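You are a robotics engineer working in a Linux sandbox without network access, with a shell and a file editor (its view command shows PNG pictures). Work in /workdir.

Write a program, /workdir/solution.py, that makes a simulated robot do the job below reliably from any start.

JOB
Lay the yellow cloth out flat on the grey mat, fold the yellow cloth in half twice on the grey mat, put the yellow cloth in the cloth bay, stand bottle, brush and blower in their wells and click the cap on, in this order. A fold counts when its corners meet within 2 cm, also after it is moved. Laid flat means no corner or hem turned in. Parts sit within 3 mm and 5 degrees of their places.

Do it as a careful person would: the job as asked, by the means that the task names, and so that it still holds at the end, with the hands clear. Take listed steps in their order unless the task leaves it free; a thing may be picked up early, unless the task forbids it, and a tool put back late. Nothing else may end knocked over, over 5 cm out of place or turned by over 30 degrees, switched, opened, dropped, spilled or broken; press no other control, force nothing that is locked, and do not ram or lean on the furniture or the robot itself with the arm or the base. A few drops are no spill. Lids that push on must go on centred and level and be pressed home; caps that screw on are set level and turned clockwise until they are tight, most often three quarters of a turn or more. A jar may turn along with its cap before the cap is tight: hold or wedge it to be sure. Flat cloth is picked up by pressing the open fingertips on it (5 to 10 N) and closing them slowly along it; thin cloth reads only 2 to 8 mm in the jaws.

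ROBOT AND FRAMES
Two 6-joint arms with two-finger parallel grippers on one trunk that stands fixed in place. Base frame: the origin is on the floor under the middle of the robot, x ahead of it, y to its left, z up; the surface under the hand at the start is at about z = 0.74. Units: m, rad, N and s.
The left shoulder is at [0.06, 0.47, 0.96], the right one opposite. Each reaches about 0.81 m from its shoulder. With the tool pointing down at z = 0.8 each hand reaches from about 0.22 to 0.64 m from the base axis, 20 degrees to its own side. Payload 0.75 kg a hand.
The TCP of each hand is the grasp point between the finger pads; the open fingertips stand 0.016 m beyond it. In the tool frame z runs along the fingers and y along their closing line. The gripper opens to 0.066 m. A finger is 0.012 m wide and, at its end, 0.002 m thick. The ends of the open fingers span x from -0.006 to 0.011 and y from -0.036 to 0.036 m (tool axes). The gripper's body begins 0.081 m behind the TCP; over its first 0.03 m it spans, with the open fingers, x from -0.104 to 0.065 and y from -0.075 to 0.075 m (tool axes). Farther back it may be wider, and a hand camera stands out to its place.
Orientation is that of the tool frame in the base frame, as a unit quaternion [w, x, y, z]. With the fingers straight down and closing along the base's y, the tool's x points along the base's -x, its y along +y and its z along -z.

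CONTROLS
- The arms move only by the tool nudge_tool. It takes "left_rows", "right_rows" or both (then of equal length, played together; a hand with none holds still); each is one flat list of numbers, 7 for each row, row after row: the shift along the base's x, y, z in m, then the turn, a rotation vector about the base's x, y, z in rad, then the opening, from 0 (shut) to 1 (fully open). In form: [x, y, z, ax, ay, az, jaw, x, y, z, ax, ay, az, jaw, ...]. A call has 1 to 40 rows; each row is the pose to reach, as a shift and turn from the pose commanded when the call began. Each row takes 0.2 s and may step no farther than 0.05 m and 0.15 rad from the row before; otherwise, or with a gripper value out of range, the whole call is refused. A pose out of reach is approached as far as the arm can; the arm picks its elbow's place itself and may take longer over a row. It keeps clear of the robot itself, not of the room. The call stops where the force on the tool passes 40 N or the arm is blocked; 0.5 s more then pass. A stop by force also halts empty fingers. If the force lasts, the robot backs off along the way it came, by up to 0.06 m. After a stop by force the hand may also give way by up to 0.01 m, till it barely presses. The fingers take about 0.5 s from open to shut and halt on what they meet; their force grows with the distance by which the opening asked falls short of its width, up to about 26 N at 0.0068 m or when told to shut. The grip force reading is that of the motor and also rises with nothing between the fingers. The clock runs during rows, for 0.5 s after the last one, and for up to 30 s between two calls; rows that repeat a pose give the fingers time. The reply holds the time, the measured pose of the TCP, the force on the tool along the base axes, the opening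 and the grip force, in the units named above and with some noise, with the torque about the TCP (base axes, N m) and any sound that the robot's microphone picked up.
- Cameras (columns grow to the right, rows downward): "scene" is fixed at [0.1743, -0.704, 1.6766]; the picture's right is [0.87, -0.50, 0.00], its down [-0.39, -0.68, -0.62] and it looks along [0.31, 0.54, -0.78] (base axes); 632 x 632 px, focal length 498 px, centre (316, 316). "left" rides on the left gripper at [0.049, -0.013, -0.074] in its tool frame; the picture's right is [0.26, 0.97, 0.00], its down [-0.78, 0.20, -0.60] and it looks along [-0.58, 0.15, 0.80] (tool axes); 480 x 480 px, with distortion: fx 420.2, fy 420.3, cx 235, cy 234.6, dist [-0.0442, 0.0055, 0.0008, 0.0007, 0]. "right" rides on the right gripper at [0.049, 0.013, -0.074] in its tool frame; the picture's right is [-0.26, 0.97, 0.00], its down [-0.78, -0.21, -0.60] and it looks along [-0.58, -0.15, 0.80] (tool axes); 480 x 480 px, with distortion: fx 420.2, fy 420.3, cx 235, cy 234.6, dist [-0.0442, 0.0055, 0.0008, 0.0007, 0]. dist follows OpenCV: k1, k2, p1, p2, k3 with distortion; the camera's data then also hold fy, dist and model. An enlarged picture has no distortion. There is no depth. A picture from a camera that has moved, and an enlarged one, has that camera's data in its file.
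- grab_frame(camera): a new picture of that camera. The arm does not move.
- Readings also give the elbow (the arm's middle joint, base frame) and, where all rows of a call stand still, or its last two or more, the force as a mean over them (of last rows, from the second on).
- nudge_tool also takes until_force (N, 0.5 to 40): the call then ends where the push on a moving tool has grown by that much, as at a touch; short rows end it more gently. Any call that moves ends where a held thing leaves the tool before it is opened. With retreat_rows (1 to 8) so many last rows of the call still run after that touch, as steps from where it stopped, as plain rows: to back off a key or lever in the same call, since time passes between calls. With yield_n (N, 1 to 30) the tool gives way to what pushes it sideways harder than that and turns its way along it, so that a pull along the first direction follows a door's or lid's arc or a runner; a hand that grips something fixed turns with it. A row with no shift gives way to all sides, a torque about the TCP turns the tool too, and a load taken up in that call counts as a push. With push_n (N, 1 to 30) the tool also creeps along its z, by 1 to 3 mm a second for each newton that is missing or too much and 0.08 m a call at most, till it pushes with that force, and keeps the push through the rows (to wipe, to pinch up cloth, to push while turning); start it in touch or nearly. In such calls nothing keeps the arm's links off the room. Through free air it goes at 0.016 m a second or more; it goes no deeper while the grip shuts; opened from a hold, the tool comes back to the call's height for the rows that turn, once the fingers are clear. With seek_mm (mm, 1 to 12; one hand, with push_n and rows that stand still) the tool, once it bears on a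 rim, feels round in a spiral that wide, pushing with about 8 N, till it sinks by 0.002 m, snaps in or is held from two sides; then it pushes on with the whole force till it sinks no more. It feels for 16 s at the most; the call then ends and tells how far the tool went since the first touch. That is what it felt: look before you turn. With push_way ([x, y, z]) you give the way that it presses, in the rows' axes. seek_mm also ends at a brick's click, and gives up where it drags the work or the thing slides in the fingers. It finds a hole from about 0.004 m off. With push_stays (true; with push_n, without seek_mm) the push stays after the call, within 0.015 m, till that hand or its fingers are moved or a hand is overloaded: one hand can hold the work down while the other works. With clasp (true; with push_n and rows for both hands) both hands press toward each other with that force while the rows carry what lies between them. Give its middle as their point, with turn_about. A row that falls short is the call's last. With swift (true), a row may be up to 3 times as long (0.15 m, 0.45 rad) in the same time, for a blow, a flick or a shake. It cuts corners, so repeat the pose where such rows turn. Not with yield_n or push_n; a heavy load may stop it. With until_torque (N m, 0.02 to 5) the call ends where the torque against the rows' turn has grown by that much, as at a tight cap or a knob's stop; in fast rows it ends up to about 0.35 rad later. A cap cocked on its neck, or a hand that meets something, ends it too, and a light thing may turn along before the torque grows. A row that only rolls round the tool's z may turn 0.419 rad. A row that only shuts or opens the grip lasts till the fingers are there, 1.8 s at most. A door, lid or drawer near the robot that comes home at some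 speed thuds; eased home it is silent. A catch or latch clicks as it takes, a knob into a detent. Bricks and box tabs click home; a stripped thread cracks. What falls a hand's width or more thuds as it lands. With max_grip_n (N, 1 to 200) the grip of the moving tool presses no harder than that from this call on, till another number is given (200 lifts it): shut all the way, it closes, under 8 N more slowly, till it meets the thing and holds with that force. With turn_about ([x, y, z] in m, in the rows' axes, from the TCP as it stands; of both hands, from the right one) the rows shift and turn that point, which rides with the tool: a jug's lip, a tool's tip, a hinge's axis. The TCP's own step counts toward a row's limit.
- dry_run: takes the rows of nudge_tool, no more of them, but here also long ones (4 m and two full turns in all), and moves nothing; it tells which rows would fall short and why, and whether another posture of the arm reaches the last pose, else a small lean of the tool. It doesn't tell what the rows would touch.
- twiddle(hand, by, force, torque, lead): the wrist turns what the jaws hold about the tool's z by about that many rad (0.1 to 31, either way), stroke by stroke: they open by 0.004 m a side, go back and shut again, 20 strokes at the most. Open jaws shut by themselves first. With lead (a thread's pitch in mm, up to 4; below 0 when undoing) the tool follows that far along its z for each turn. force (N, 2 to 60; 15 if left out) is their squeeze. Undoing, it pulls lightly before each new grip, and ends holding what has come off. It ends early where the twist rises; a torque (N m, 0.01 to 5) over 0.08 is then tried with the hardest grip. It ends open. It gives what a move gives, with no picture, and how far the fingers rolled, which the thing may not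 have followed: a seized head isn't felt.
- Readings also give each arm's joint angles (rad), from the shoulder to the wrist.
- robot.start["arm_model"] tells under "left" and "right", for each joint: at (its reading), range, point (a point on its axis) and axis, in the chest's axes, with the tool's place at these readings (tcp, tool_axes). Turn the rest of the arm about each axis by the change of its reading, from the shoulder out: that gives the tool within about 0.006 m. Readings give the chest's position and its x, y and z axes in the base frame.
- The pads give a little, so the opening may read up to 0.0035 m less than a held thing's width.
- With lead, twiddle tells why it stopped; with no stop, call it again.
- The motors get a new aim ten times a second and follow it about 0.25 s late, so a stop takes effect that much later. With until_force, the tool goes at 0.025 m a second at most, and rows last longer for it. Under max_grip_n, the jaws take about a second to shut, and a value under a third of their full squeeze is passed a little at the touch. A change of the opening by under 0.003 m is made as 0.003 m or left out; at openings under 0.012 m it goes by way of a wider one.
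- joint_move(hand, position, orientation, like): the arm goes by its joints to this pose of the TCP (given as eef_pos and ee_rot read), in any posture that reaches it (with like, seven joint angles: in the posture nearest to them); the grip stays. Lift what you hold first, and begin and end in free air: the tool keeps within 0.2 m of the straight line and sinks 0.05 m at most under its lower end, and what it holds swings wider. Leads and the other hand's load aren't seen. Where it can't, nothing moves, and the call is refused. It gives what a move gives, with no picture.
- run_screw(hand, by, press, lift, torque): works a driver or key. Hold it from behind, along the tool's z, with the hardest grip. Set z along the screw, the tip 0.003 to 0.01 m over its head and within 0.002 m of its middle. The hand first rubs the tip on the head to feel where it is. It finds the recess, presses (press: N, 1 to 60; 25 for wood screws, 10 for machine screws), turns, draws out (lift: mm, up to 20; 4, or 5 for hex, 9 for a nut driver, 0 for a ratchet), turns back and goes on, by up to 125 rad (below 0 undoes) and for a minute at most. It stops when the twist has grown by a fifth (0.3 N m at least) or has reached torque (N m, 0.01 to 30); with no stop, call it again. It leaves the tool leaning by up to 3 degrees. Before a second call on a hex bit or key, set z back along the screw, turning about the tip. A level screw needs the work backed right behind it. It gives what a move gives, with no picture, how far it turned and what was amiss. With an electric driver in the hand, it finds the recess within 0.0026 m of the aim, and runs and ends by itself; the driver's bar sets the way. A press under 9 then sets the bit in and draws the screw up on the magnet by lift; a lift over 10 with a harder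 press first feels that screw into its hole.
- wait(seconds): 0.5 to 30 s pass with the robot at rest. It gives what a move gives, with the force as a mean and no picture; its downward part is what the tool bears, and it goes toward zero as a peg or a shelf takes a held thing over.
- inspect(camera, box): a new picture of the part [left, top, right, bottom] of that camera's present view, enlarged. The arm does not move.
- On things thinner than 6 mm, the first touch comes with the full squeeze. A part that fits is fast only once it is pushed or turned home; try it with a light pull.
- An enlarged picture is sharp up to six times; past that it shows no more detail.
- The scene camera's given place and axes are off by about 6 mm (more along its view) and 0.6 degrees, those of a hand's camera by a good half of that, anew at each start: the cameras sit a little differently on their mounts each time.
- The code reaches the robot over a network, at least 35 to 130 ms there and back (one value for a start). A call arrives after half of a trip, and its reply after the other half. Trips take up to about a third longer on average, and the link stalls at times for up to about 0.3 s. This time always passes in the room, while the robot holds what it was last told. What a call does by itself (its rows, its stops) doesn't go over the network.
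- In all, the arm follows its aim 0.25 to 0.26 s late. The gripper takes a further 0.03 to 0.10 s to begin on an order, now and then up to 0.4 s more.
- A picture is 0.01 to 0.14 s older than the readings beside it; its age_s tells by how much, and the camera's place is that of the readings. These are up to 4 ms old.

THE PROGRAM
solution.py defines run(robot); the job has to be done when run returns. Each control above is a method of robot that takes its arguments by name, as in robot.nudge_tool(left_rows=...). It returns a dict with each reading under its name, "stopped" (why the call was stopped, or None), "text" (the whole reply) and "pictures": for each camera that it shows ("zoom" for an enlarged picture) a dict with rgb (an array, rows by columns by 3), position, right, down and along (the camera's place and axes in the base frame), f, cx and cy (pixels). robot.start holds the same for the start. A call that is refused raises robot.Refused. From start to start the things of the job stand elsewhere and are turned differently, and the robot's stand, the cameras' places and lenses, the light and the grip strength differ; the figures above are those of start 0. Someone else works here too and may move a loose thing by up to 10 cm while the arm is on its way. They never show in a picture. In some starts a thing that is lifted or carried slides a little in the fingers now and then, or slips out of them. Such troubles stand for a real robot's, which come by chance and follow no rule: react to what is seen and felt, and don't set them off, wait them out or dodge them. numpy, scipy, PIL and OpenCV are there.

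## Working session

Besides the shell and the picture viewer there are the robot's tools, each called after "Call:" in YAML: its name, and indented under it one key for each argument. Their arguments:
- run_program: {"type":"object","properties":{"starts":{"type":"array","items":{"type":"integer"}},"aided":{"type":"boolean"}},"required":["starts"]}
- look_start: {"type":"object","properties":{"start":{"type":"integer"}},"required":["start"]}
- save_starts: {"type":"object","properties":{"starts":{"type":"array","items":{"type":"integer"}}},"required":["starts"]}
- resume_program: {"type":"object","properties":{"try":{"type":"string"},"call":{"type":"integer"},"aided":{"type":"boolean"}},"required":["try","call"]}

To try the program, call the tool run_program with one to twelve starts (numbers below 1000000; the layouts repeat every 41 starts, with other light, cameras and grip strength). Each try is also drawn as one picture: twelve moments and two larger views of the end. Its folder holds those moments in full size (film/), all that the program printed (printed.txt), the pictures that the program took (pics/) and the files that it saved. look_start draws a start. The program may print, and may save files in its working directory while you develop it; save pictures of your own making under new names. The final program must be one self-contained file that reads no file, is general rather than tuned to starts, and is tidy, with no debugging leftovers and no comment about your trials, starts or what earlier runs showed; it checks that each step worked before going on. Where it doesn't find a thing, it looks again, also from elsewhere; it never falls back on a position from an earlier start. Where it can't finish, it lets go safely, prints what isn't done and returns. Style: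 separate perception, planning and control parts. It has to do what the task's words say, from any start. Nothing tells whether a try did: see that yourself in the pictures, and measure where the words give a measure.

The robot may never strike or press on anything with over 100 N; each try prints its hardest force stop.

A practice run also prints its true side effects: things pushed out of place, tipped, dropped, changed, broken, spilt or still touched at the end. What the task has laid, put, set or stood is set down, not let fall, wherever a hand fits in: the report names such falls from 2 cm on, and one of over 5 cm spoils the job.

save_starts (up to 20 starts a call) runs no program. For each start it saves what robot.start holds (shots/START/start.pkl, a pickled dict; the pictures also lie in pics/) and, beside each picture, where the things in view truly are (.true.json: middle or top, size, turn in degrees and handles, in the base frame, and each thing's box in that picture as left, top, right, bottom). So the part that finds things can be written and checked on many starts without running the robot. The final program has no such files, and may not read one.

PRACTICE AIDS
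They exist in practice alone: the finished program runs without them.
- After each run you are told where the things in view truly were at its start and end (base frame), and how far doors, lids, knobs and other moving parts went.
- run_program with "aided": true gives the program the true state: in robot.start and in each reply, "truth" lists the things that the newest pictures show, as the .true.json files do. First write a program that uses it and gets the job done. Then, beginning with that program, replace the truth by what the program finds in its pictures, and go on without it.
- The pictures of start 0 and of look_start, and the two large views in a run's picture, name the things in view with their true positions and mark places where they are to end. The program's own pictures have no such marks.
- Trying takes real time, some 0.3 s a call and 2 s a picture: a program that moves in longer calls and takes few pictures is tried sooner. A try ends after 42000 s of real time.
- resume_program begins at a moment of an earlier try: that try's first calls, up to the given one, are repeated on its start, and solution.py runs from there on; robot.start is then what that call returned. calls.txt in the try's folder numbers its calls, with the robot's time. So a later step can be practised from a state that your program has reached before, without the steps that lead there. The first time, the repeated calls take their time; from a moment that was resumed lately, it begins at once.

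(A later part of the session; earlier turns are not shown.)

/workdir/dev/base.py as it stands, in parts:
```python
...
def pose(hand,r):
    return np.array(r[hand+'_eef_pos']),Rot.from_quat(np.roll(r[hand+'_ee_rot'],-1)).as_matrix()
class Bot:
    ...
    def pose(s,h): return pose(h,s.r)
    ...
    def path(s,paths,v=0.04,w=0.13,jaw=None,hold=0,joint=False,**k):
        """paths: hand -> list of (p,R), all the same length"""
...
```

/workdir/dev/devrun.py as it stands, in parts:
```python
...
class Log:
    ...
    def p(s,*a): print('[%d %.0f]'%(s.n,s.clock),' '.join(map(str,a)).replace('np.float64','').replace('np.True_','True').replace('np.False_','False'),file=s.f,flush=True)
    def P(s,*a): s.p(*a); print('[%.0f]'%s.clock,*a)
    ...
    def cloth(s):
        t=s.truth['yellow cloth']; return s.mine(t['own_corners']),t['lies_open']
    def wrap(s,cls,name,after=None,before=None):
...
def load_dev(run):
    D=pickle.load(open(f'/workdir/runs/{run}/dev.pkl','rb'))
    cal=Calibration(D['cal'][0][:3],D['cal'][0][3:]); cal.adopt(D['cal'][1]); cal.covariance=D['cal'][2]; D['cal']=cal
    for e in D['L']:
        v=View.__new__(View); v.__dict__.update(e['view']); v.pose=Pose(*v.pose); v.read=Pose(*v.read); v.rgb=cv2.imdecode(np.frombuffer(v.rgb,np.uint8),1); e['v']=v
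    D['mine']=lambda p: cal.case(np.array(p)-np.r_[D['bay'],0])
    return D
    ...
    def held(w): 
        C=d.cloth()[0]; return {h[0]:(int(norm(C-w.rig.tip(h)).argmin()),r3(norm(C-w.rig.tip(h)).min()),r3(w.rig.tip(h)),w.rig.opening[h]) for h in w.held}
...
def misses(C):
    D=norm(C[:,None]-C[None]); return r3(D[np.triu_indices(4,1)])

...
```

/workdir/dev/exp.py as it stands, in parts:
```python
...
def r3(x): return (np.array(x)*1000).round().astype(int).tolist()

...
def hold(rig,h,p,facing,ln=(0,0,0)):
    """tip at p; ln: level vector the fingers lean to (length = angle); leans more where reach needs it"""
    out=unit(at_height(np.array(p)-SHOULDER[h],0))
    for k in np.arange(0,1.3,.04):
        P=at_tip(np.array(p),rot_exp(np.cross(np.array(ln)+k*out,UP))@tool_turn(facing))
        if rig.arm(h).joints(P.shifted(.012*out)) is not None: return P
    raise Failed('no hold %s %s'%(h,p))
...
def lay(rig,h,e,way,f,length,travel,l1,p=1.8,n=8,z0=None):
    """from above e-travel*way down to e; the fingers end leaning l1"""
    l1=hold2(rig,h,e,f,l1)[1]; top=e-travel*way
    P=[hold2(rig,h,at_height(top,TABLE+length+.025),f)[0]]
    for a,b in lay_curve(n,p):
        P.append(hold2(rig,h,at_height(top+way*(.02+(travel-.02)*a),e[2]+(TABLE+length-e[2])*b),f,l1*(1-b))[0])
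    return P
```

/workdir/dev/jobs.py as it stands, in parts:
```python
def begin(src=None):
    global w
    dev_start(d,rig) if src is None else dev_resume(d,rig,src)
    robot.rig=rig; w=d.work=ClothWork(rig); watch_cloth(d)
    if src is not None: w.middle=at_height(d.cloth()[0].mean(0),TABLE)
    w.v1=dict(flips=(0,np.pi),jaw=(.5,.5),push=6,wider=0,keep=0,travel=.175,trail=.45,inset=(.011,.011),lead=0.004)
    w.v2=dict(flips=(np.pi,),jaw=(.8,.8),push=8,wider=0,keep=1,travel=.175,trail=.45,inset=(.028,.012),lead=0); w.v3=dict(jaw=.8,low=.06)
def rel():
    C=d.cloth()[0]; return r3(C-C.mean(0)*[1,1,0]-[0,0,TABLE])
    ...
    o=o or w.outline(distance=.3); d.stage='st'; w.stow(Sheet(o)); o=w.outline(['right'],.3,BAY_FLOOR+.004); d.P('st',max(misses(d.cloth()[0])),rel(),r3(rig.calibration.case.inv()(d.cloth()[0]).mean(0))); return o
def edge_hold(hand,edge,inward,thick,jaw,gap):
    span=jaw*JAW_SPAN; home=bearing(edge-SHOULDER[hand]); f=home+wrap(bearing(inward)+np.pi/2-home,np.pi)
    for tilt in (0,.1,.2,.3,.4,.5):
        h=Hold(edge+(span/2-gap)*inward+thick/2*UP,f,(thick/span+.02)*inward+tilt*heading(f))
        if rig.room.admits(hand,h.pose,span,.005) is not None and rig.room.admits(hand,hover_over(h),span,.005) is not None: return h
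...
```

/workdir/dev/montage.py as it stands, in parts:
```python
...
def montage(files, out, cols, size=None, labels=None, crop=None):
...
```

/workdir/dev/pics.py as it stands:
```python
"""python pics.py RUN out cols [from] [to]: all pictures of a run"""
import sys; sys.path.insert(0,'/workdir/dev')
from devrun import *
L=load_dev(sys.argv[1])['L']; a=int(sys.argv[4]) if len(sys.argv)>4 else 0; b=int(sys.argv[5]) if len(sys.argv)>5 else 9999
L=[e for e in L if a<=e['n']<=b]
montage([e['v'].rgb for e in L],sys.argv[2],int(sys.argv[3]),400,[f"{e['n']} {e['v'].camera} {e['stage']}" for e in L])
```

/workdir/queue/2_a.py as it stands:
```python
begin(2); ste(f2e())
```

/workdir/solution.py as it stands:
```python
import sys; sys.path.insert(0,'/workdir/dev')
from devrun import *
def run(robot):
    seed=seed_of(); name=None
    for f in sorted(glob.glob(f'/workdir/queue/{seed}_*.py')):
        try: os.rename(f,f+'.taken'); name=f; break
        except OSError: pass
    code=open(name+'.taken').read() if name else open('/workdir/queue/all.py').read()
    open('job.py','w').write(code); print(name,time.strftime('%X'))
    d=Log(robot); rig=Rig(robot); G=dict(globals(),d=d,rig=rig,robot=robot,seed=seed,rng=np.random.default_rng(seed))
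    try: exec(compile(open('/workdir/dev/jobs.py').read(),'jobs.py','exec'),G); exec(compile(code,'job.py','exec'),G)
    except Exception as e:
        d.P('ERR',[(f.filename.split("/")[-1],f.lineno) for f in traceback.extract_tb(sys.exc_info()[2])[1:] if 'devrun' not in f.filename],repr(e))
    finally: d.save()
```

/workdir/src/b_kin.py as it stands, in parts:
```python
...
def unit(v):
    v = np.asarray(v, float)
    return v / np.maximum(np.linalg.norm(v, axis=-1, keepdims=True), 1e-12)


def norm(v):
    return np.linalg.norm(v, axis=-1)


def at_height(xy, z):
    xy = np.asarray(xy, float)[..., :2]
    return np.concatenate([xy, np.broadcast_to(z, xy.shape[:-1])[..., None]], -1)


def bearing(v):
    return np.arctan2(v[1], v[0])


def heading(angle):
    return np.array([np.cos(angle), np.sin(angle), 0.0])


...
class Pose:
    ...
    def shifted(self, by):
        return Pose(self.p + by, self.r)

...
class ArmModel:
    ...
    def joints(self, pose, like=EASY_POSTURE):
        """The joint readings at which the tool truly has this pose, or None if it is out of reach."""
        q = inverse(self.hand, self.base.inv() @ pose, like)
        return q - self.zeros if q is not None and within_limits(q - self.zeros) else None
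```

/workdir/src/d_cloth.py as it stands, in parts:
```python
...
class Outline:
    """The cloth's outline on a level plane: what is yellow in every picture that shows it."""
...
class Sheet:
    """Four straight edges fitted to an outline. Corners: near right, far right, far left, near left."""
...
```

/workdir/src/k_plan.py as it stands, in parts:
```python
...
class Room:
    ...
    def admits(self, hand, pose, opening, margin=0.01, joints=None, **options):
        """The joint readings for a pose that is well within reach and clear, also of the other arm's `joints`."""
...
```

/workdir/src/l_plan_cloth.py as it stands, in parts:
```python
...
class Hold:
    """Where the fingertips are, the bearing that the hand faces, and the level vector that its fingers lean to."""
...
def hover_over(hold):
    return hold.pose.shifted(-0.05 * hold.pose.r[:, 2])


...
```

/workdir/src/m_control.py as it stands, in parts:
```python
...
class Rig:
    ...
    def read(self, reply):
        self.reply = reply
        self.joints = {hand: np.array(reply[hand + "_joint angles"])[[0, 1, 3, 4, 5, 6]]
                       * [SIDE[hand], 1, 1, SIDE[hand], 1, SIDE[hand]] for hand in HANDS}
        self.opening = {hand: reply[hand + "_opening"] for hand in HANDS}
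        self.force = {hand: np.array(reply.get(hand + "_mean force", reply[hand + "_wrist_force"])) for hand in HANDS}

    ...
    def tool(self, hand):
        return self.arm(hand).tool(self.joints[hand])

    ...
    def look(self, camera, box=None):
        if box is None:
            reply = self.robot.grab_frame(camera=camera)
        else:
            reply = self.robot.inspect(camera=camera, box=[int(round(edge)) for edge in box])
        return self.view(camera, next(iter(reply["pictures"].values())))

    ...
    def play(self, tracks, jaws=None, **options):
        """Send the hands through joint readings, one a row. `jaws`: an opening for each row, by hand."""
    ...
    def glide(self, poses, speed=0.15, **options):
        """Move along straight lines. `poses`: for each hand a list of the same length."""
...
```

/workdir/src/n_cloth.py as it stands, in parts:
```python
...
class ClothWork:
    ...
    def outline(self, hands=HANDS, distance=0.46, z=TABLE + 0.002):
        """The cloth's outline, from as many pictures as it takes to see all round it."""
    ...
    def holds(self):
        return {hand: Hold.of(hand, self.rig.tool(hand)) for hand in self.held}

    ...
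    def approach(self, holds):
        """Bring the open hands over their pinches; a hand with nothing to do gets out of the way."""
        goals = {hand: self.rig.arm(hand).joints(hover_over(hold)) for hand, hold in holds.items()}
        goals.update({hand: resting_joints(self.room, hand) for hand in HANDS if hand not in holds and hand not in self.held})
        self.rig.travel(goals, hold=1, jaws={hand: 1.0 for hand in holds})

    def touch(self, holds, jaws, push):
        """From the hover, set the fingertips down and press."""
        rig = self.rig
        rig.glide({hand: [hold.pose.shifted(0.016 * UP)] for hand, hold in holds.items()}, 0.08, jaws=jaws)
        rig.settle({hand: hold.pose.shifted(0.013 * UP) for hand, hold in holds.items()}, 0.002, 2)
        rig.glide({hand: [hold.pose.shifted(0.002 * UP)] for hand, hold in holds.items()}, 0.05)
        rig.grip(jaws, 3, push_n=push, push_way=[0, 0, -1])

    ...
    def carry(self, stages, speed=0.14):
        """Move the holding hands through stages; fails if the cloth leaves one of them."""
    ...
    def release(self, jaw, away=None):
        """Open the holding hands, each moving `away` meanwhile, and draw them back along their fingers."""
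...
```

Call:
resume_program:
  try: "023_start2"
  call: 90
  aided: true

```text
start 2: the program ran to its end; ended at 227 s after 51 calls; force stops 0; side effects: none; picture: runs/025_start2/film.png
truly, at the start (base frame, m): yellow cloth middle [0.498, 0.123, 0.76], its own corners [[0.409, 0.2, 0.75], [0.433, 0.126, 0.741], [0.521, 0.012, 0.742], [0.519, 0.205, 0.752]], 24% lying open; cloth bay top [0.473, -0.47, 0.752], turned -90.0 degrees; screen cleaner bottle middle [0.323, -0.343, 0.799], turned 158.0 degrees; red vent brush middle [0.329, -0.498, 0.79], turned -90.0 degrees; black dust blower middle [0.329, -0.565, 0.798], turned -90.0 degrees; blue spray cap middle [0.329, -0.44, 0.762], turned -90.0 degrees; cleaning board middle [0.467, -0.47, 0.744], turned -90.0 degrees; blue cleaning case middle [0.502, -0.47, 0.762], turned -90.0 degrees; white lead plug middle [0.596, -0.643, 0.752], turned 0.0 degrees
truly, at the end (base frame, m): yellow cloth middle [0.472, -0.393, 0.765], its own corners [[0.518, -0.478, 0.759], [0.585, -0.389, 0.786], [0.484, -0.235, 0.741], [0.456, -0.317, 0.751]], 36% lying open; grey mat top [0.485, -0.12, 0.74], turned -90.0 degrees; cloth bay top [0.473, -0.47, 0.752], turned -90.0 degrees; screen cleaner bottle middle [0.323, -0.343, 0.799], turned 158.0 degrees; red vent brush middle [0.329, -0.498, 0.79], turned -90.0 degrees; black dust blower middle [0.329, -0.565, 0.798], turned -90.0 degrees; blue spray cap middle [0.329, -0.44, 0.762], turned -90.0 degrees; cleaning board middle [0.467, -0.47, 0.744], turned -90.0 degrees; blue cleaning case middle [0.502, -0.47, 0.762], turned -90.0 degrees
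/workdir/queue/2_a.py 08:33:44
[164] edge right 0.0023 [0, -3, -4] corners moved [[1, 1, 0], [1, 0, 0], [0, -1, -1], [0, -1, 0]]
[178] edge left 0.002 [-1, -1, -3] corners moved [[-3, 1, 0], [-7, 2, -1], [22, 12, -2], [9, 5, 0]]
[199] f2 201 [[53, -79, 1], [28, 69, 3], [-60, 88, 1], [-22, -78, 5]] 33
[211] edge right 0.0027 [-1, 0, -5] corners moved [[-8, 13, 0], [0, 0, 0], [0, 0, 0], [-11, 4, 1]]
[227] st 246 [[8, -123, 19], [74, -34, 46], [-27, 120, 1], [-55, 38, 11]] [38, 115, 759]
real 860
```

```bash
cd /workdir; python dev/pics.py 025_start2 /tmp/a.png 4 0 34; cut -c1-230 runs/025_start2/log.txt | head -30
```

```text
[6 152] outline area 0.49 ([[628, -48, 741], [619, -38, 745], [309, -15, 749], [311, -24, 741]], 0.48) [((0.8), 3, 132), ((1.0), 0, 133), ((0.48), 3, 3)]
[6 152]    sheet [310, 150, 320, 150] ragged 13 blunt [2, 2, 13, 8] true sides [14, 311, 12, 318]
[12 161] down [2, 4, 4] [-4.94 -3.25  7.23]
[14 164] edge right 0.0023 [0, -3, -4] corners moved [[1, 1, 0], [1, 0, 0], [0, -1, -1], [0, -1, 0]]
[16 166] carried {'r': (1, 189, [462, -142, 745], 0.002)} ([[628, -47, 741], [619, -37, 745], [308, -15, 748], [311, -25, 741]], 0.46)
[21 175] down [3, 0, 1] [ 0.69 -0.37  5.72]
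[23 178] edge left 0.002 [-1, -1, -3] corners moved [[-3, 1, 0], [-7, 2, -1], [22, 12, -2], [9, 5, 0]]
[25 181] carried {'r': (1, 169, [585, -131, 924], 0.002), 'l': (2, 122, [585, -27, 920], 0.002)} ([[564, -171, 741], [594, -38, 783], [546, 8, 810], [540, -156, 741]], 0.17)
[26 182] hang {'r': (1, 170, [586, -131, 923], 0.002), 'l': (2, 122, [585, -27, 920], 0.002)} ([[564, -171, 741], [596, -37, 782], [550, 8, 809], [540, -156, 741]], 0.17)
[28 187] carried {'r': (3, 72, [412, -129, 750], 0.002), 'l': (2, 66, [409, -31, 749], 0.002)} ([[552, -162, 741], [531, -10, 743], [454, 16, 741], [480, -152, 744]], 0.32)
[28 187] laid [[48, -85, 1], [27, 67, 3], [-50, 93, 1], [-24, -75, 4]]
[30 195] released ([[553, -162, 741], [529, -14, 743], [441, 5, 741], [478, -161, 745]], 0.34)
[33 199] outline area 0.35 ([[550, -160, 741], [526, -12, 743], [438, 6, 741], [475, -160, 745]], 0.34) [((0.39), 3, 62), ((0.39), 0, 43), ((0.72), 1, 1), ((1.0), 2, 91)]
[33 199]    sheet [178, 213, 177, 208] ragged 19 blunt [15, 19, 3, 19] true sides [150, 90, 170, 75]
[33 199] f2 201 [[53, -79, 1], [28, 69, 3], [-60, 88, 1], [-22, -78, 5]] 33
[39 208] down [3, 0, 3] [-7.28 -3.58  8.11]
[41 211] edge right 0.0027 [-1, 0, -5] corners moved [[-8, 13, 0], [0, 0, 0], [0, 0, 0], [-11, 4, 1]]
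[43 217] carried {'r': (0, 64, [476, -526, 760], 0.0027)} ([[522, -480, 759], [588, -388, 786], [487, -237, 741], [460, -319, 752]], 0.35)
[45 220] released ([[523, -478, 759], [589, -389, 786], [488, -236, 741], [460, -318, 751]], 0.36)
[51 227] outline area 0.36 ([[523, -477, 759], [590, -388, 786], [488, -234, 741], [460, -316, 751]], 0.36) [((0.46), 0, 73), ((1.0), 1, 14), ((1.0), 2, 24)]
[51 227]    sheet [254, 209, 222, 170] ragged 27 blunt [0, 62, 0, 5] true sides [115, 190, 87, 173]
[51 227] st 246 [[8, -123, 19], [74, -34, 46], [-27, 120, 1], [-55, 38, 11]] [38, 115, 759]
```

View /tmp/a.png

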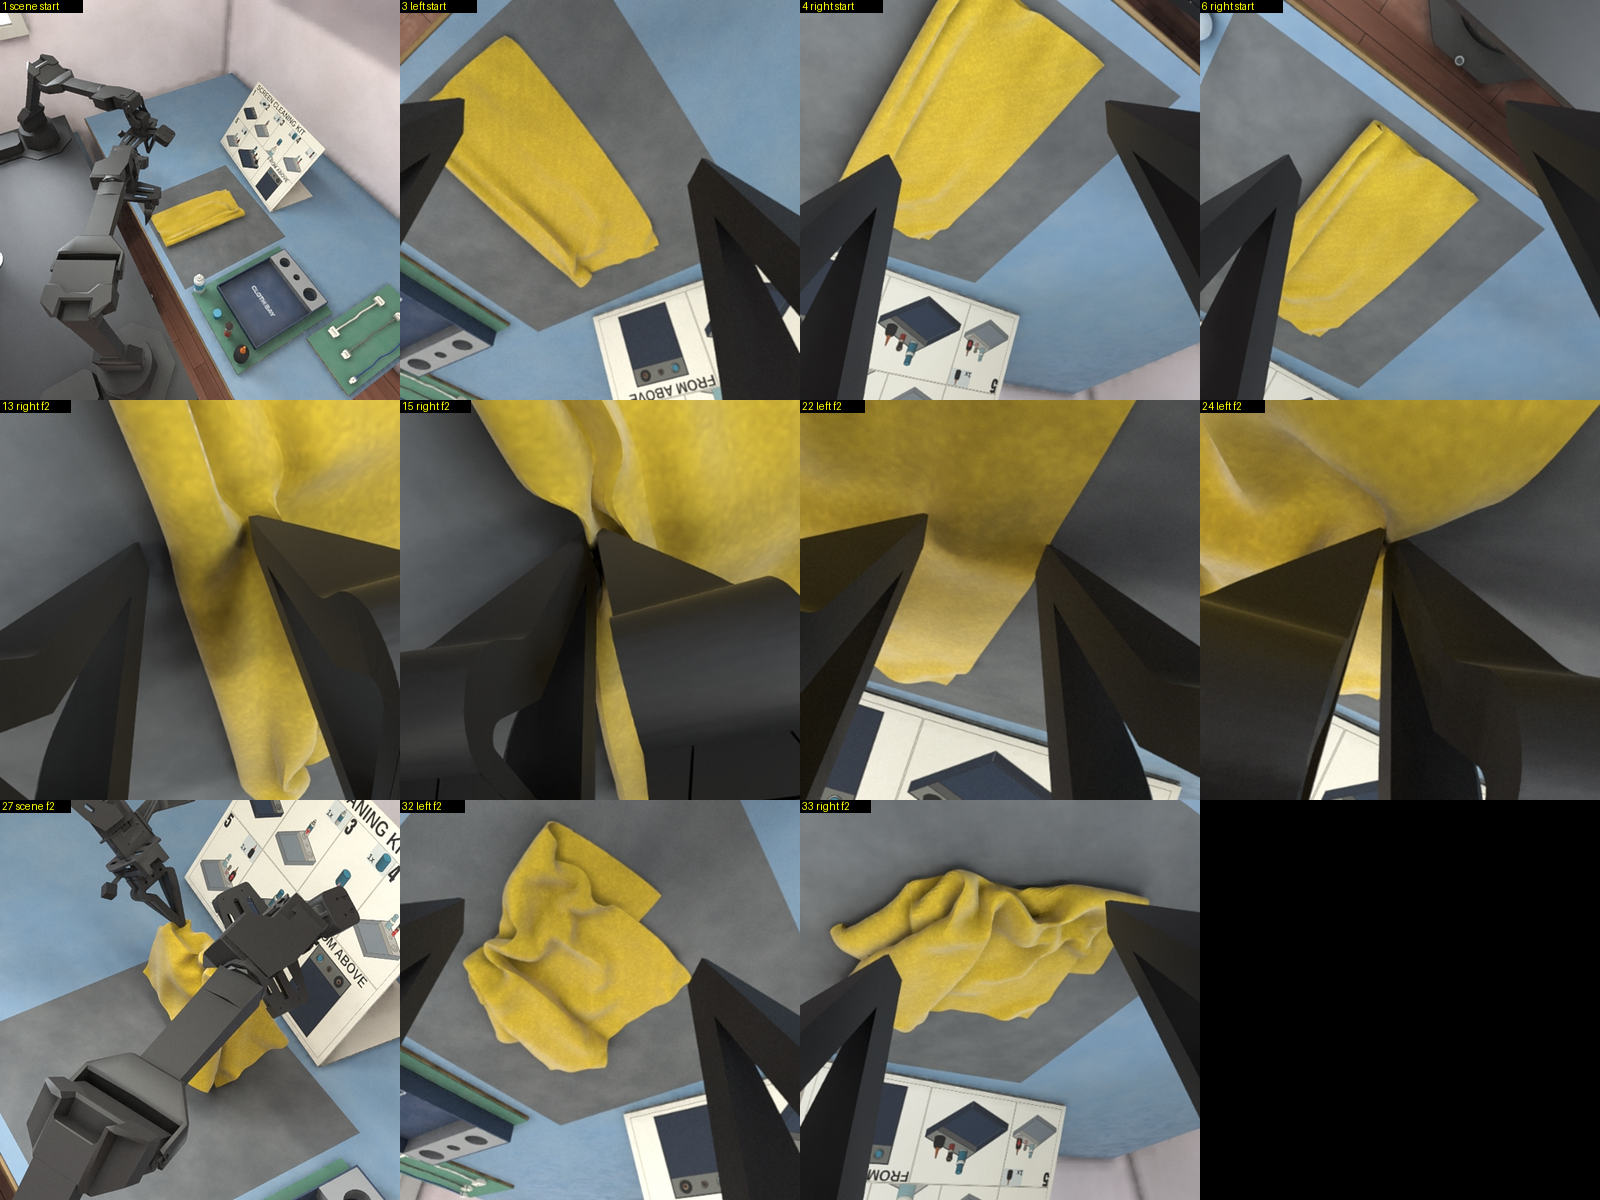

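```bash
cd /workdir; grep -n "" runs/025_start2/calls.txt | sed -n '104,109p' | cut -c1-150; cat >> dev/jobs.py <<'E'
def hem_trial(jaw=.75,gap=.010,lean=.3,grow=0.,sweep=0.,pin=1.,push=6,n=10,edge=np.array([.464,-.012,TABLE]),inward=unit([-.08,-1,0])):
    hand='left'; w.held={'right':0.}; span=jaw*JAW_SPAN; f=bearing(inward)+np.pi/2
    def mk(edge):
        up=np.cos(lean)*inward+np.sin(lean)*UP
        for tilt in (0,.1,.2,.3,.4,.5):
            h=Hold(edge-gap*inward+(span/2+.002)*up,f,lean*inward+tilt*heading(f))
            if rig.room.admits(hand,h.pose,span,.005) is not None and rig.room.admits(hand,hover_over(h),span,.005) is not None: return h
    w.approach({hand:mk(edge)}); o=Outline([rig.look(hand)],rig.calibration); along=np.cross(inward,UP); P=o.points[o.known]-edge
    near=P[(np.abs(P@along)<.008)&(np.abs(P@inward)<.03)]; off=(near@inward).min(); h=mk(edge+off*inward); C0=d.cloth()[0]
    w.touch({hand:h},{hand:jaw},push); d.P('off',r3(off),'down',r3(rig.tip(hand)-h.tip),rig.force[hand],round(norm(h.lean),2)); rig.look(hand)
    if sweep: rig.glide({hand:[rig.tool(hand).shifted(sweep*inward)]},.03,push_n=push,push_way=[0,0,-1]); rig.look(hand)
    h=Hold.of(hand,rig.tool(hand)); side=lambda x:np.sign(x.pose.r[:,1]@inward)*x.pose.r[:,1]
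    foot=h.tip-span/2*side(h); qs=[]; js=[]
    for k in range(1,n+3):
        t=min(1,k/n); j=jaw*(1-t); g=h.at(h.tip,h.lean+grow*t*inward); s=max(j*JAW_SPAN,.004)
        g=g.at(foot+(1+pin)/2*(span-s)*np.cos(lean)*inward+s/2*side(g))
        qs.append(rig.arm(hand).joints(g.pose,rig.joints[hand])); js.append(j)
    rig.play({hand:np.array(qs[:6])},{hand:js[:6]}); rig.look(hand); rig.play({hand:np.array(qs[6:])},{hand:js[6:]}); w.held[hand]=0.
    d.P('closed',rig.opening[hand],r3(rig.tip(hand)-g.tip),'corners moved',r3(d.cloth()[0]-C0)); rig.look(hand)
    rig.glide({k:[rig.tool(k).shifted(.055*UP)] for k in HANDS},.1); d.P('up',rig.opening[hand],r3(d.cloth()[0]-C0)); rig.look(hand)
E
cat > /tmp/smoke.py <<'E'
import sys; sys.path.insert(0,'/workdir/dev')
from devrun import *
def run(robot):
    d=Log(robot); rig=Rig(robot); G=dict(globals(),d=d,rig=rig,robot=robot,seed=2)
    exec(compile(open('/workdir/dev/jobs.py').read(),'jobs.py','exec'),G)
    exec('''
begin(2); robot.poly=[[.62,-.03,0],[.3,-.005,0],[.295,-.17,0],[.61,-.19,0]]
hem_trial(); hem_trial(lean=.6,jaw=.7,sweep=.02)
''',G)
E
cd dev; python mock.py 2 /tmp/smoke.py; cd ..; rm -f queue/*; echo "begin(2); hem_trial(lean=.25)" > queue/2_a.py;  echo "begin(2); hem_trial(lean=.6,jaw=.7,sweep=.02,pin=.5)" > queue/2_b.py
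```

```text
104:104 163.8 s nudge_tool
105:105 163.8 s grab_frame
106:106 166.0 s nudge_tool
107:107 170.0 s nudge_tool
108:108 171.4 s nudge_tool
109:109 172.6 s nudge_tool
== start 2
[8] off 6 down [-1, 6, -17] [-0.4  0.4 -0.2] 0.36
[('smoke.py', 6), ('<string>', 3), ('jobs.py', 72)] ValueError('setting an array element with a sequence. The requested array has an inhomogeneous shape after 1 dimensions. The detected shape was (6,) + inhomogeneous part.')
sim 8 calls 9
```

```bash
cd /workdir; python - <<'E'
s=open('dev/jobs.py').read()
s=s.replace("""            if rig.room.admits(hand,h.pose,span,.005) is not None and rig.room.admits(hand,hover_over(h),span,.005) is not None: return h
    w.approach({hand:mk""","""            if all(rig.room.admits(hand,p,span,.005) is not None for p in (h.pose.shifted((.022+sweep)*inward-.012*UP),hover_over(h))): return h
    w.approach({hand:mk""").replace("for tilt in (0,.1,.2,.3,.4,.5):\n            h=Hold(edge-gap","for tilt in (0,.1,.2,.3,.4,.5,.6,.7):\n            h=Hold(edge-gap")
open('dev/jobs.py','w').write(s)
E
cd dev; python mock.py 2 /tmp/smoke.py
```

```text
== start 2
[8] off 5 down [-3, 4, -13] [-0.4  0.4 -0.2] 0.5
[11] closed 0.003 [0, 0, 0] corners moved [[0, 0, 0], [0, 0, 0], [-70, -70, -15], [0, 0, 0]]
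[13] up 0.003 [[0, 0, 0], [0, 0, 0], [-67, -74, 65], [0, 0, 0]]
[21] off 4 down [-1, 5, -12] [-0.4  0.4 -0.2] 0.63
[25] closed 0.003 [0, 0, 0] corners moved [[0, 0, 0], [0, 0, 0], [-5, -8, -77], [0, 0, 0]]
[27] up 0.003 [[0, 0, 0], [0, 0, 0], [-3, -9, 0], [0, 0, 0]]
sim 27 calls 31
```

Call:
resume_program:
  try: "025_start2"
  call: 106
  aided: true

```text
start 2: the program ran to its end; ended at 186 s after 15 calls; force stops 0; side effects: screen cloth is still touched; picture: runs/026_start2/film.png
truly, at the start (base frame, m): yellow cloth middle [0.498, 0.123, 0.76], its own corners [[0.409, 0.2, 0.75], [0.433, 0.126, 0.741], [0.521, 0.012, 0.742], [0.519, 0.205, 0.752]], 24% lying open; cloth bay top [0.473, -0.47, 0.752], turned -90.0 degrees; screen cleaner bottle middle [0.323, -0.343, 0.799], turned 158.0 degrees; red vent brush middle [0.329, -0.498, 0.79], turned -90.0 degrees; black dust blower middle [0.329, -0.565, 0.798], turned -90.0 degrees; blue spray cap middle [0.329, -0.44, 0.762], turned -90.0 degrees; cleaning board middle [0.467, -0.47, 0.744], turned -90.0 degrees; blue cleaning case middle [0.502, -0.47, 0.762], turned -90.0 degrees; white lead plug middle [0.596, -0.643, 0.752], turned 0.0 degrees
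truly, at the end (base frame, m): yellow cloth middle [0.452, -0.098, 0.755], its own corners [[0.612, -0.051, 0.741], [0.592, -0.036, 0.746], [0.314, -0.015, 0.752], [0.306, -0.026, 0.742]], 42% lying open; cloth bay top [0.473, -0.47, 0.752], turned -90.0 degrees; screen cleaner bottle middle [0.323, -0.343, 0.799], turned 158.0 degrees; red vent brush middle [0.329, -0.498, 0.79], turned -90.0 degrees; black dust blower middle [0.329, -0.565, 0.798], turned -90.0 degrees; blue spray cap middle [0.329, -0.44, 0.762], turned -90.0 degrees; cleaning board middle [0.467, -0.47, 0.744], turned -90.0 degrees; blue cleaning case middle [0.502, -0.47, 0.762], turned -90.0 degrees; leaflet middle [0.814, -0.009, 0.873], turned -95.0 degrees
/workdir/queue/2_a.py 08:52:56
[176] off -4 down [1, -1, 3] [-11.13  13.31   8.63] 0.47
[184] closed 0.0023 [0, -3, 1] corners moved [[-5, 2, 0], [-9, 3, -1], [7, 3, -3], [5, 2, 0]]
[186] up 0.0023 [[-10, -6, 0], [-21, -1, 1], [12, -2, 5], [1, -3, 1]]
real 289
```

Call:
resume_program:
  try: "025_start2"
  call: 106
  aided: true

```text
start 2: the program ran to its end; ended at 181 s after 15 calls; force stops 0; side effects: screen cloth is still touched; picture: runs/027_start2/film.png
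truly, at the start (base frame, m): yellow cloth middle [0.498, 0.123, 0.76], its own corners [[0.409, 0.2, 0.75], [0.433, 0.126, 0.741], [0.521, 0.012, 0.742], [0.519, 0.205, 0.752]], 24% lying open; cloth bay top [0.473, -0.47, 0.752], turned -90.0 degrees; screen cleaner bottle middle [0.323, -0.343, 0.799], turned 158.0 degrees; red vent brush middle [0.329, -0.498, 0.79], turned -90.0 degrees; black dust blower middle [0.329, -0.565, 0.798], turned -90.0 degrees; blue spray cap middle [0.329, -0.44, 0.762], turned -90.0 degrees; cleaning board middle [0.467, -0.47, 0.744], turned -90.0 degrees; blue cleaning case middle [0.502, -0.47, 0.762], turned -90.0 degrees; white lead plug middle [0.596, -0.643, 0.752], turned 0.0 degrees
truly, at the end (base frame, m): yellow cloth middle [0.454, -0.093, 0.759], its own corners [[0.605, -0.042, 0.741], [0.59, -0.03, 0.745], [0.324, -0.003, 0.75], [0.323, -0.013, 0.741]], 40% lying open; cloth bay top [0.473, -0.47, 0.752], turned -90.0 degrees; screen cleaner bottle middle [0.323, -0.343, 0.799], turned 158.0 degrees; red vent brush middle [0.329, -0.498, 0.79], turned -90.0 degrees; black dust blower middle [0.329, -0.565, 0.798], turned -90.0 degrees; blue spray cap middle [0.329, -0.44, 0.762], turned -90.0 degrees; cleaning board middle [0.467, -0.47, 0.744], turned -90.0 degrees; blue cleaning case middle [0.502, -0.47, 0.762], turned -90.0 degrees; leaflet middle [0.814, -0.009, 0.873], turned -95.0 degrees
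/workdir/queue/2_b.py 08:59:35
[174] off -4 down [3, -2, 2] [-6.69  8.14  7.7 ] 0.63
[179] closed 0.0031 [1, -3, 1] corners moved [[-4, 3, 0], [-8, 4, -1], [10, 7, -3], [8, 5, 0]]
[181] up 0.0031 [[-17, 3, 0], [-23, 5, 0], [22, 10, 2], [18, 10, 0]]
real 339
```

```bash
cd /workdir; python - <<'E'
import sys; sys.path.insert(0,'/workdir/dev')
from devrun import *
L=[e for r in ('026_start2','027_start2') for e in load_dev(r)['L'][1:]]
montage([e['v'].rgb for e in L],'/tmp/a.png',4,380,[f"{e['n']}" for e in L])
E
```

```text
(no output)
```

View /tmp/a.png

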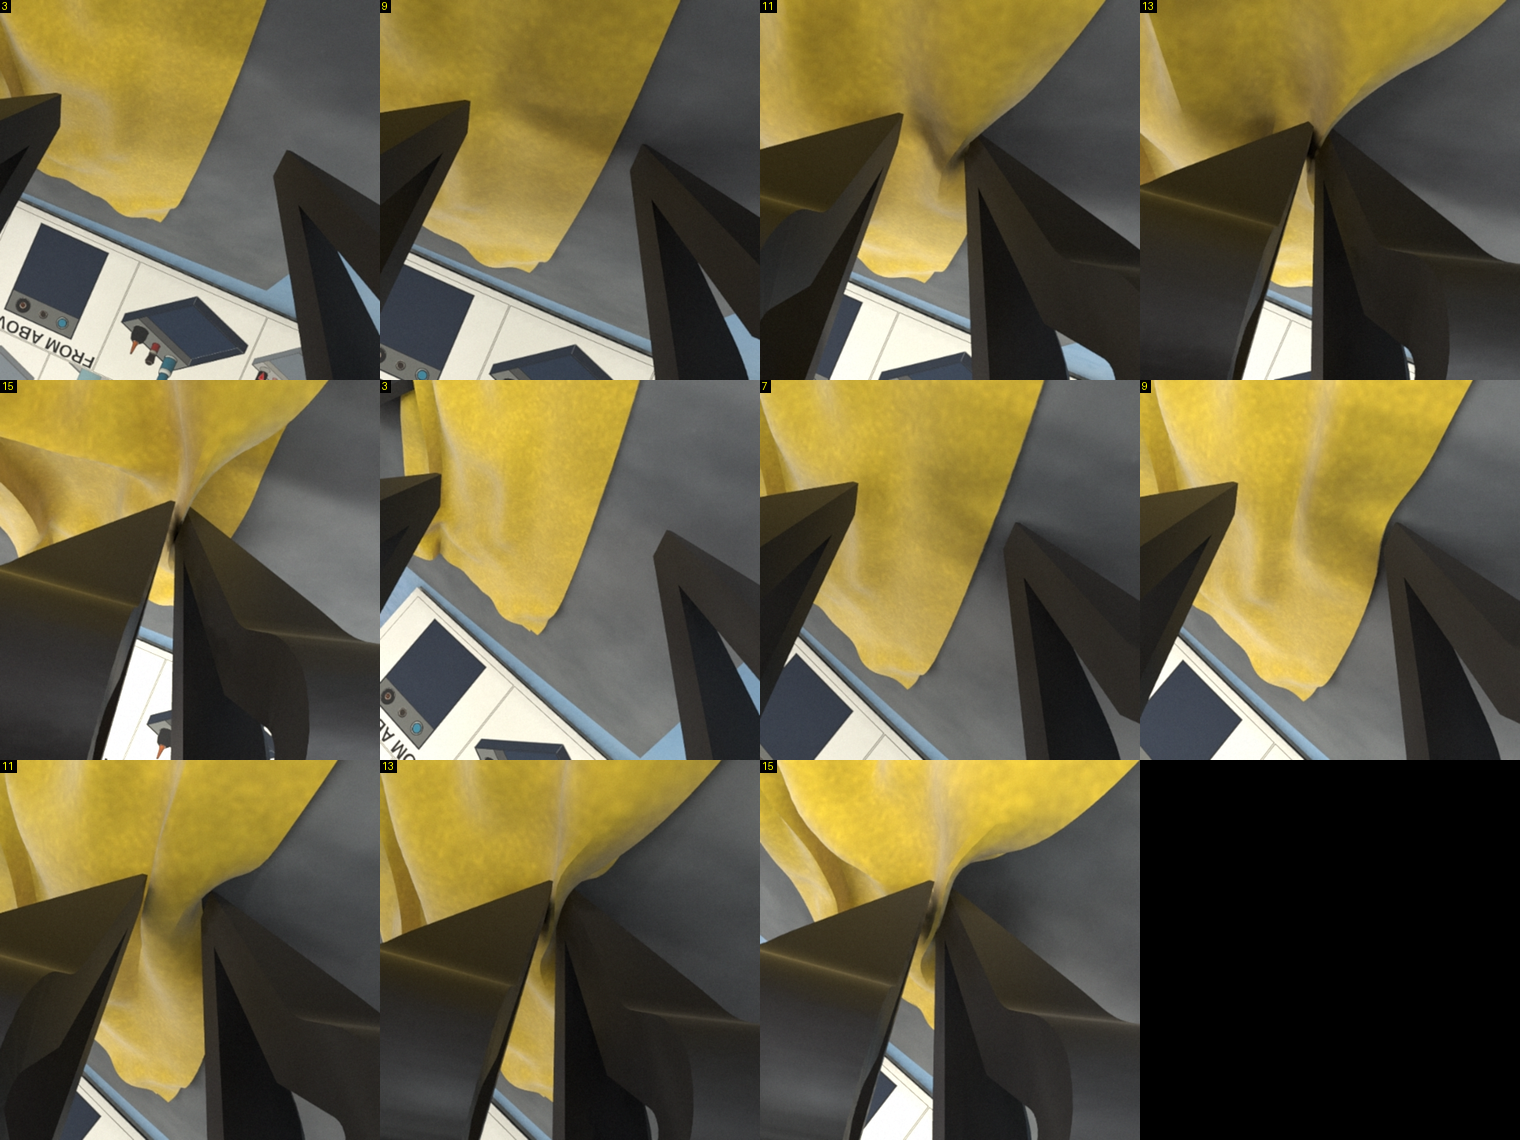

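```bash
cd /workdir; python - <<'E'
s=open('dev/jobs.py').read()
s=s[:s.index('def edge_hold')]
s+='''def edge_take(hand,edge,inward,jaw=.7,gap=.010,lean=.6,sweep=.02,pin=.5,push=6,n=8):
    span=jaw*JAW_SPAN; home=bearing(edge-SHOULDER[hand]); f=home+wrap(bearing(inward)+np.pi/2-home,np.pi)
    def mk(edge):
        up=np.cos(lean)*inward+np.sin(lean)*UP
        for tilt in (0,.1,.2,.3,.4,.5,.6,.7):
            h=Hold(edge-gap*inward+(span/2+.002)*up,f,lean*inward+tilt*heading(f))
            if all(rig.room.admits(hand,p,span,.005) is not None for p in (h.pose.shifted((.022+sweep)*inward-.012*UP),hover_over(h))): return h
    w.approach({hand:mk(edge)}); o=Outline([rig.look(hand)],rig.calibration); along=np.cross(inward,UP); P=o.points[o.known]-edge
    near=P[(np.abs(P@along)<.008)&(np.abs(P@inward)<.03)]; off=(near@inward).min() if len(near) else 0.; h=mk(edge+off*inward); C0=d.cloth()[0]
    w.touch({hand:h},{hand:jaw},push); d.p('off',r3(off),'down',r3(rig.tip(hand)-h.tip),rig.force[hand],round(norm(h.lean),2))
    if sweep: rig.glide({hand:[rig.tool(hand).shifted(sweep*inward)]},.03,push_n=push,push_way=[0,0,-1])
    h=Hold.of(hand,rig.tool(hand)); side=lambda x:np.sign(x.pose.r[:,1]@inward)*x.pose.r[:,1]
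    foot=h.tip-span/2*side(h); qs=[]; js=[]
    for k in range(1,n+2):
        j=jaw*(1-min(1,k/n)); s=max(j*JAW_SPAN,.004)
        qs.append(rig.arm(hand).joints(h.at(foot+(1+pin)/2*(span-s)*np.cos(lean)*inward+s/2*side(h)).pose,rig.joints[hand])); js.append(j)
    rig.play({hand:np.array(qs)},{hand:js}); w.held[hand]=0.
    d.P('closed',hand,rig.opening[hand],'corners moved',r3(d.cloth()[0]-C0)); rig.look(hand)
def lay2(lean=.55,wider=.002,trail=.45,travel=.175,rel_jaw=.4):
    H=w.holds(); line=H['left'].tip-H['right'].tip; turn=wrap(np.pi/2-bearing(line)); half=LEFTWARD*(w.span()+wider)/2
    crease=np.array([rig.calibration.case.p[0]-.068,min(-.08,rig.calibration.mat.p[1]+.06),0])
    ends={hand:Hold(at_height(crease-SIDE[hand]*half,TABLE+.008),x.facing+turn,lean*SIDE[hand]*LEFTWARD) for hand,x in H.items()}
    w.lay(ends,-AHEAD,.145,travel,trail,1.8); d.P('laid',r3(w.span()),rel()); w.release(rel_jaw,{h:-.012*SIDE[h]*LEFTWARD+.004*UP for h in HANDS}); w.middle=at_height(crease+.065*AHEAD,TABLE)
    o=w.outline(distance=.3); d.P('f2',max(misses(d.cloth()[0])),rel(),d.n); return o
def ste(o=None,low=.06,**k):
    o=o or w.outline(distance=.3); d.stage='st'; s=Sheet(o); case=rig.calibration.case
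    edge_take('right',(s.corners[0]+s.corners[1])/2,s.across,**k); hold=w.holds()['right']
    end=Hold(case([0,-.06,BAY_FLOOR+.012]),hold.facing+wrap(bearing(case.r[:,1])-bearing(s.across))); top=CASE_TOP+low
    w.carry([{"right": hold.at(hold.tip - 0.02 * s.across + 0.03 * UP)}] + [{"right": end.at(case([0, y, z]), lean * case.r[:, 1])} for y, z, lean in (
        (0.15, top, 0.5), (0.06, top, 0.5), (0.0, CASE_TOP + 0.035, 0.5), (-0.035, CASE_TOP + 0.005, 0.5), (-0.045, BAY_FLOOR + 0.012, 0.4))], 0.08)
    w.release(.35); w.middle=case([0,0,TABLE])
    o=w.outline(['right'],.3,BAY_FLOOR+.004); d.P('st',max(misses(d.cloth()[0])),rel(),r3(rig.calibration.case.inv()(d.cloth()[0]).mean(0))); return o
'''
open('dev/jobs.py','w').write(s)
E
cat > /tmp/smoke.py <<'E'
import sys; sys.path.insert(0,'/workdir/dev')
from devrun import *
def run(robot):
    d=Log(robot); rig=Rig(robot); G=dict(globals(),d=d,rig=rig,robot=robot,seed=2)
    exec(compile(open('/workdir/dev/jobs.py').read(),'jobs.py','exec'),G)
    exec('''
begin(2); robot.poly=[[.62,-.03,0],[.3,-.005,0],[.295,-.17,0],[.61,-.19,0]]
edge_take('right',np.array([.464,-.18,TABLE]),LEFTWARD,sweep=0); edge_take('left',np.array([.464,-.012,TABLE]),unit([-.08,-1,0])); lay2()
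robot.poly=[[.56,-.0,0],[.40,-.0,0],[.4,-.16,0],[.56,-.16,0]]
ste(jaw=.7,lean=.4,sweep=.005)
''',G)
E
cd dev; python mock.py 2 /tmp/smoke.py; cd ..; rm -f queue/*; echo "begin(2); w.held={'right':0.}; edge_take('left',np.array([.464,-.012,TABLE]),unit([-.08,-1,0])); ste(lay2(),jaw=.7,lean=.4,sweep=.005,pin=1)" > queue/2_a.py
```

```text
== start 2
[11] closed right 0.003 corners moved [[0, 0, 0], [0, 0, 0], [-61, -177, -2], [0, 0, 0]]
[24] closed left 0.003 corners moved [[0, 0, 0], [0, 0, 0], [-14, 104, -14], [0, 0, 0]]
[32] laid 104 [[-34, 101, 10], [-10, 27, 1], [-32, -233, 6], [76, 106, 12]]
[40] f2 356 [[-34, 101, 10], [-10, 27, 1], [-32, -233, 6], [76, 106, 12]] 31
[53] closed right 0.003 corners moved [[0, 0, 0], [0, 0, 0], [63, -3, -9], [0, 0, 0]]
[68] st 720 [[-49, 196, 10], [-25, 122, 1], [14, -518, 20], [61, 201, 12]] [-15, 474, 751]
sim 68 calls 53
```

Call:
resume_program:
  try: "025_start2"
  call: 106
  aided: true

```text
start 2: the program ran to its end; ended at 231 s after 36 calls; force stops 0; side effects: none; picture: runs/028_start2/film.png
truly, at the start (base frame, m): yellow cloth middle [0.498, 0.123, 0.76], its own corners [[0.409, 0.2, 0.75], [0.433, 0.126, 0.741], [0.521, 0.012, 0.742], [0.519, 0.205, 0.752]], 24% lying open; cloth bay top [0.473, -0.47, 0.752], turned -90.0 degrees; screen cleaner bottle middle [0.323, -0.343, 0.799], turned 158.0 degrees; red vent brush middle [0.329, -0.498, 0.79], turned -90.0 degrees; black dust blower middle [0.329, -0.565, 0.798], turned -90.0 degrees; blue spray cap middle [0.329, -0.44, 0.762], turned -90.0 degrees; cleaning board middle [0.467, -0.47, 0.744], turned -90.0 degrees; blue cleaning case middle [0.502, -0.47, 0.762], turned -90.0 degrees; white lead plug middle [0.596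, -0.643, 0.752], turned 0.0 degrees
truly, at the end (base frame, m): yellow cloth middle [0.463, -0.443, 0.764], its own corners [[0.571, -0.479, 0.765], [0.565, -0.366, 0.78], [0.468, -0.337, 0.749], [0.458, -0.479, 0.753]], 34% lying open; grey mat top [0.485, -0.12, 0.74], turned -90.0 degrees; cloth bay top [0.473, -0.47, 0.752], turned -90.0 degrees; screen cleaner bottle middle [0.323, -0.343, 0.799], turned 159.0 degrees; red vent brush middle [0.329, -0.498, 0.79], turned -90.0 degrees; black dust blower middle [0.329, -0.565, 0.798], turned -90.0 degrees; blue spray cap middle [0.329, -0.44, 0.762], turned -90.0 degrees; cleaning board middle [0.467, -0.47, 0.744], turned -90.0 degrees; blue cleaning case middle [0.502, -0.47, 0.762], turned -90.0 degrees; white lead plug middle [0.596, -0.643, 0.752], turned 0.0 degrees; white lead middle [0.69, -0.643, 0.751]; grey lead plug middle [0.583, -0.703, 0.752], turned -2.0 degrees
/workdir/queue/2_a.py 09:09:03
[184] closed left 0.0023 corners moved [[-4, 2, 0], [-9, 3, 0], [11, 4, -3], [7, 2, 0]]
[194] laid 92 [[64, -90, 1], [21, 44, 1], [-58, 98, 1], [-27, -52, 4]]
[201] f2 225 [[79, -80, 1], [14, 40, 1], [-59, 98, 1], [-33, -57, 5]] 20
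[217] closed right 0.0059 corners moved [[13, 13, 7], [0, 4, 0], [-1, 1, 0], [4, 9, -4]]
[231] st 176 [[55, -64, 25], [50, 49, 40], [-47, 78, 9], [-58, -63, 13]] [43, 55, 762]
real 1047
```

```bash
cd /workdir; python dev/pics.py 028_start2 /tmp/a.png 4 4; grep -v outline runs/028_start2/log.txt | cut -c1-200
```

```text
[8 176] off -4 down [0, -3, 3] [-10.78  11.59   6.77] 0.63
[10 184] closed left 0.0023 corners moved [[-4, 2, 0], [-9, 3, 0], [11, 4, -3], [7, 2, 0]]
[12 188] carried {'r': (1, 172, [580, -130, 915], 0.002), 'l': (1, 130, [583, -34, 917], 0.0023)} ([[559, -176, 741], [598, -14, 789], [528, -6, 792], [518, -153, 741]], 0.18)
[13 189] hang {'r': (1, 171, [580, -130, 915], 0.002), 'l': (1, 129, [584, -33, 917], 0.0023)} ([[560, -176, 741], [594, -16, 789], [530, -5, 792], [518, -153, 741]], 0.18)
[15 194] carried {'r': (3, 63, [411, -125, 748], 0.002), 'l': (2, 52, [410, -33, 747], 0.0023)} ([[563, -180, 741], [520, -46, 741], [441, 8, 741], [472, -142, 744]], 0.31)
[15 194] laid 92 [[64, -90, 1], [21, 44, 1], [-58, 98, 1], [-27, -52, 4]]
[17 197] released ([[584, -168, 741], [519, -48, 741], [446, 10, 741], [472, -145, 745]], 0.34)
[20 201]    sheet [237, 230, 157, 172] ragged 17 blunt [9, 38, 7, 14] true sides [136, 93, 157, 114]
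[20 201] f2 225 [[79, -80, 1], [14, 40, 1], [-59, 98, 1], [-33, -57, 5]] 20
[26 209] off -9 down [1, 1, 5] [-1.71 -1.9  10.89] 0.4
[28 217] closed right 0.0059 corners moved [[13, 13, 7], [0, 4, 0], [-1, 1, 0], [4, 9, -4]]
[30 223] carried {'r': (3, 34, [477, -511, 760], 0.0043)} ([[580, -477, 761], [574, -361, 779], [477, -336, 749], [467, -480, 753]], 0.32)
[32 227] released ([[580, -478, 765], [574, -365, 780], [477, -336, 749], [467, -478, 753]], 0.34)
[36 231]    sheet [196, 211, 190, 154] ragged 20 blunt [5, 26, 5, 19] true sides [114, 106, 142, 114]
[36 231] st 176 [[55, -64, 25], [50, 49, 40], [-47, 78, 9], [-58, -63, 13]] [43, 55, 762]
```

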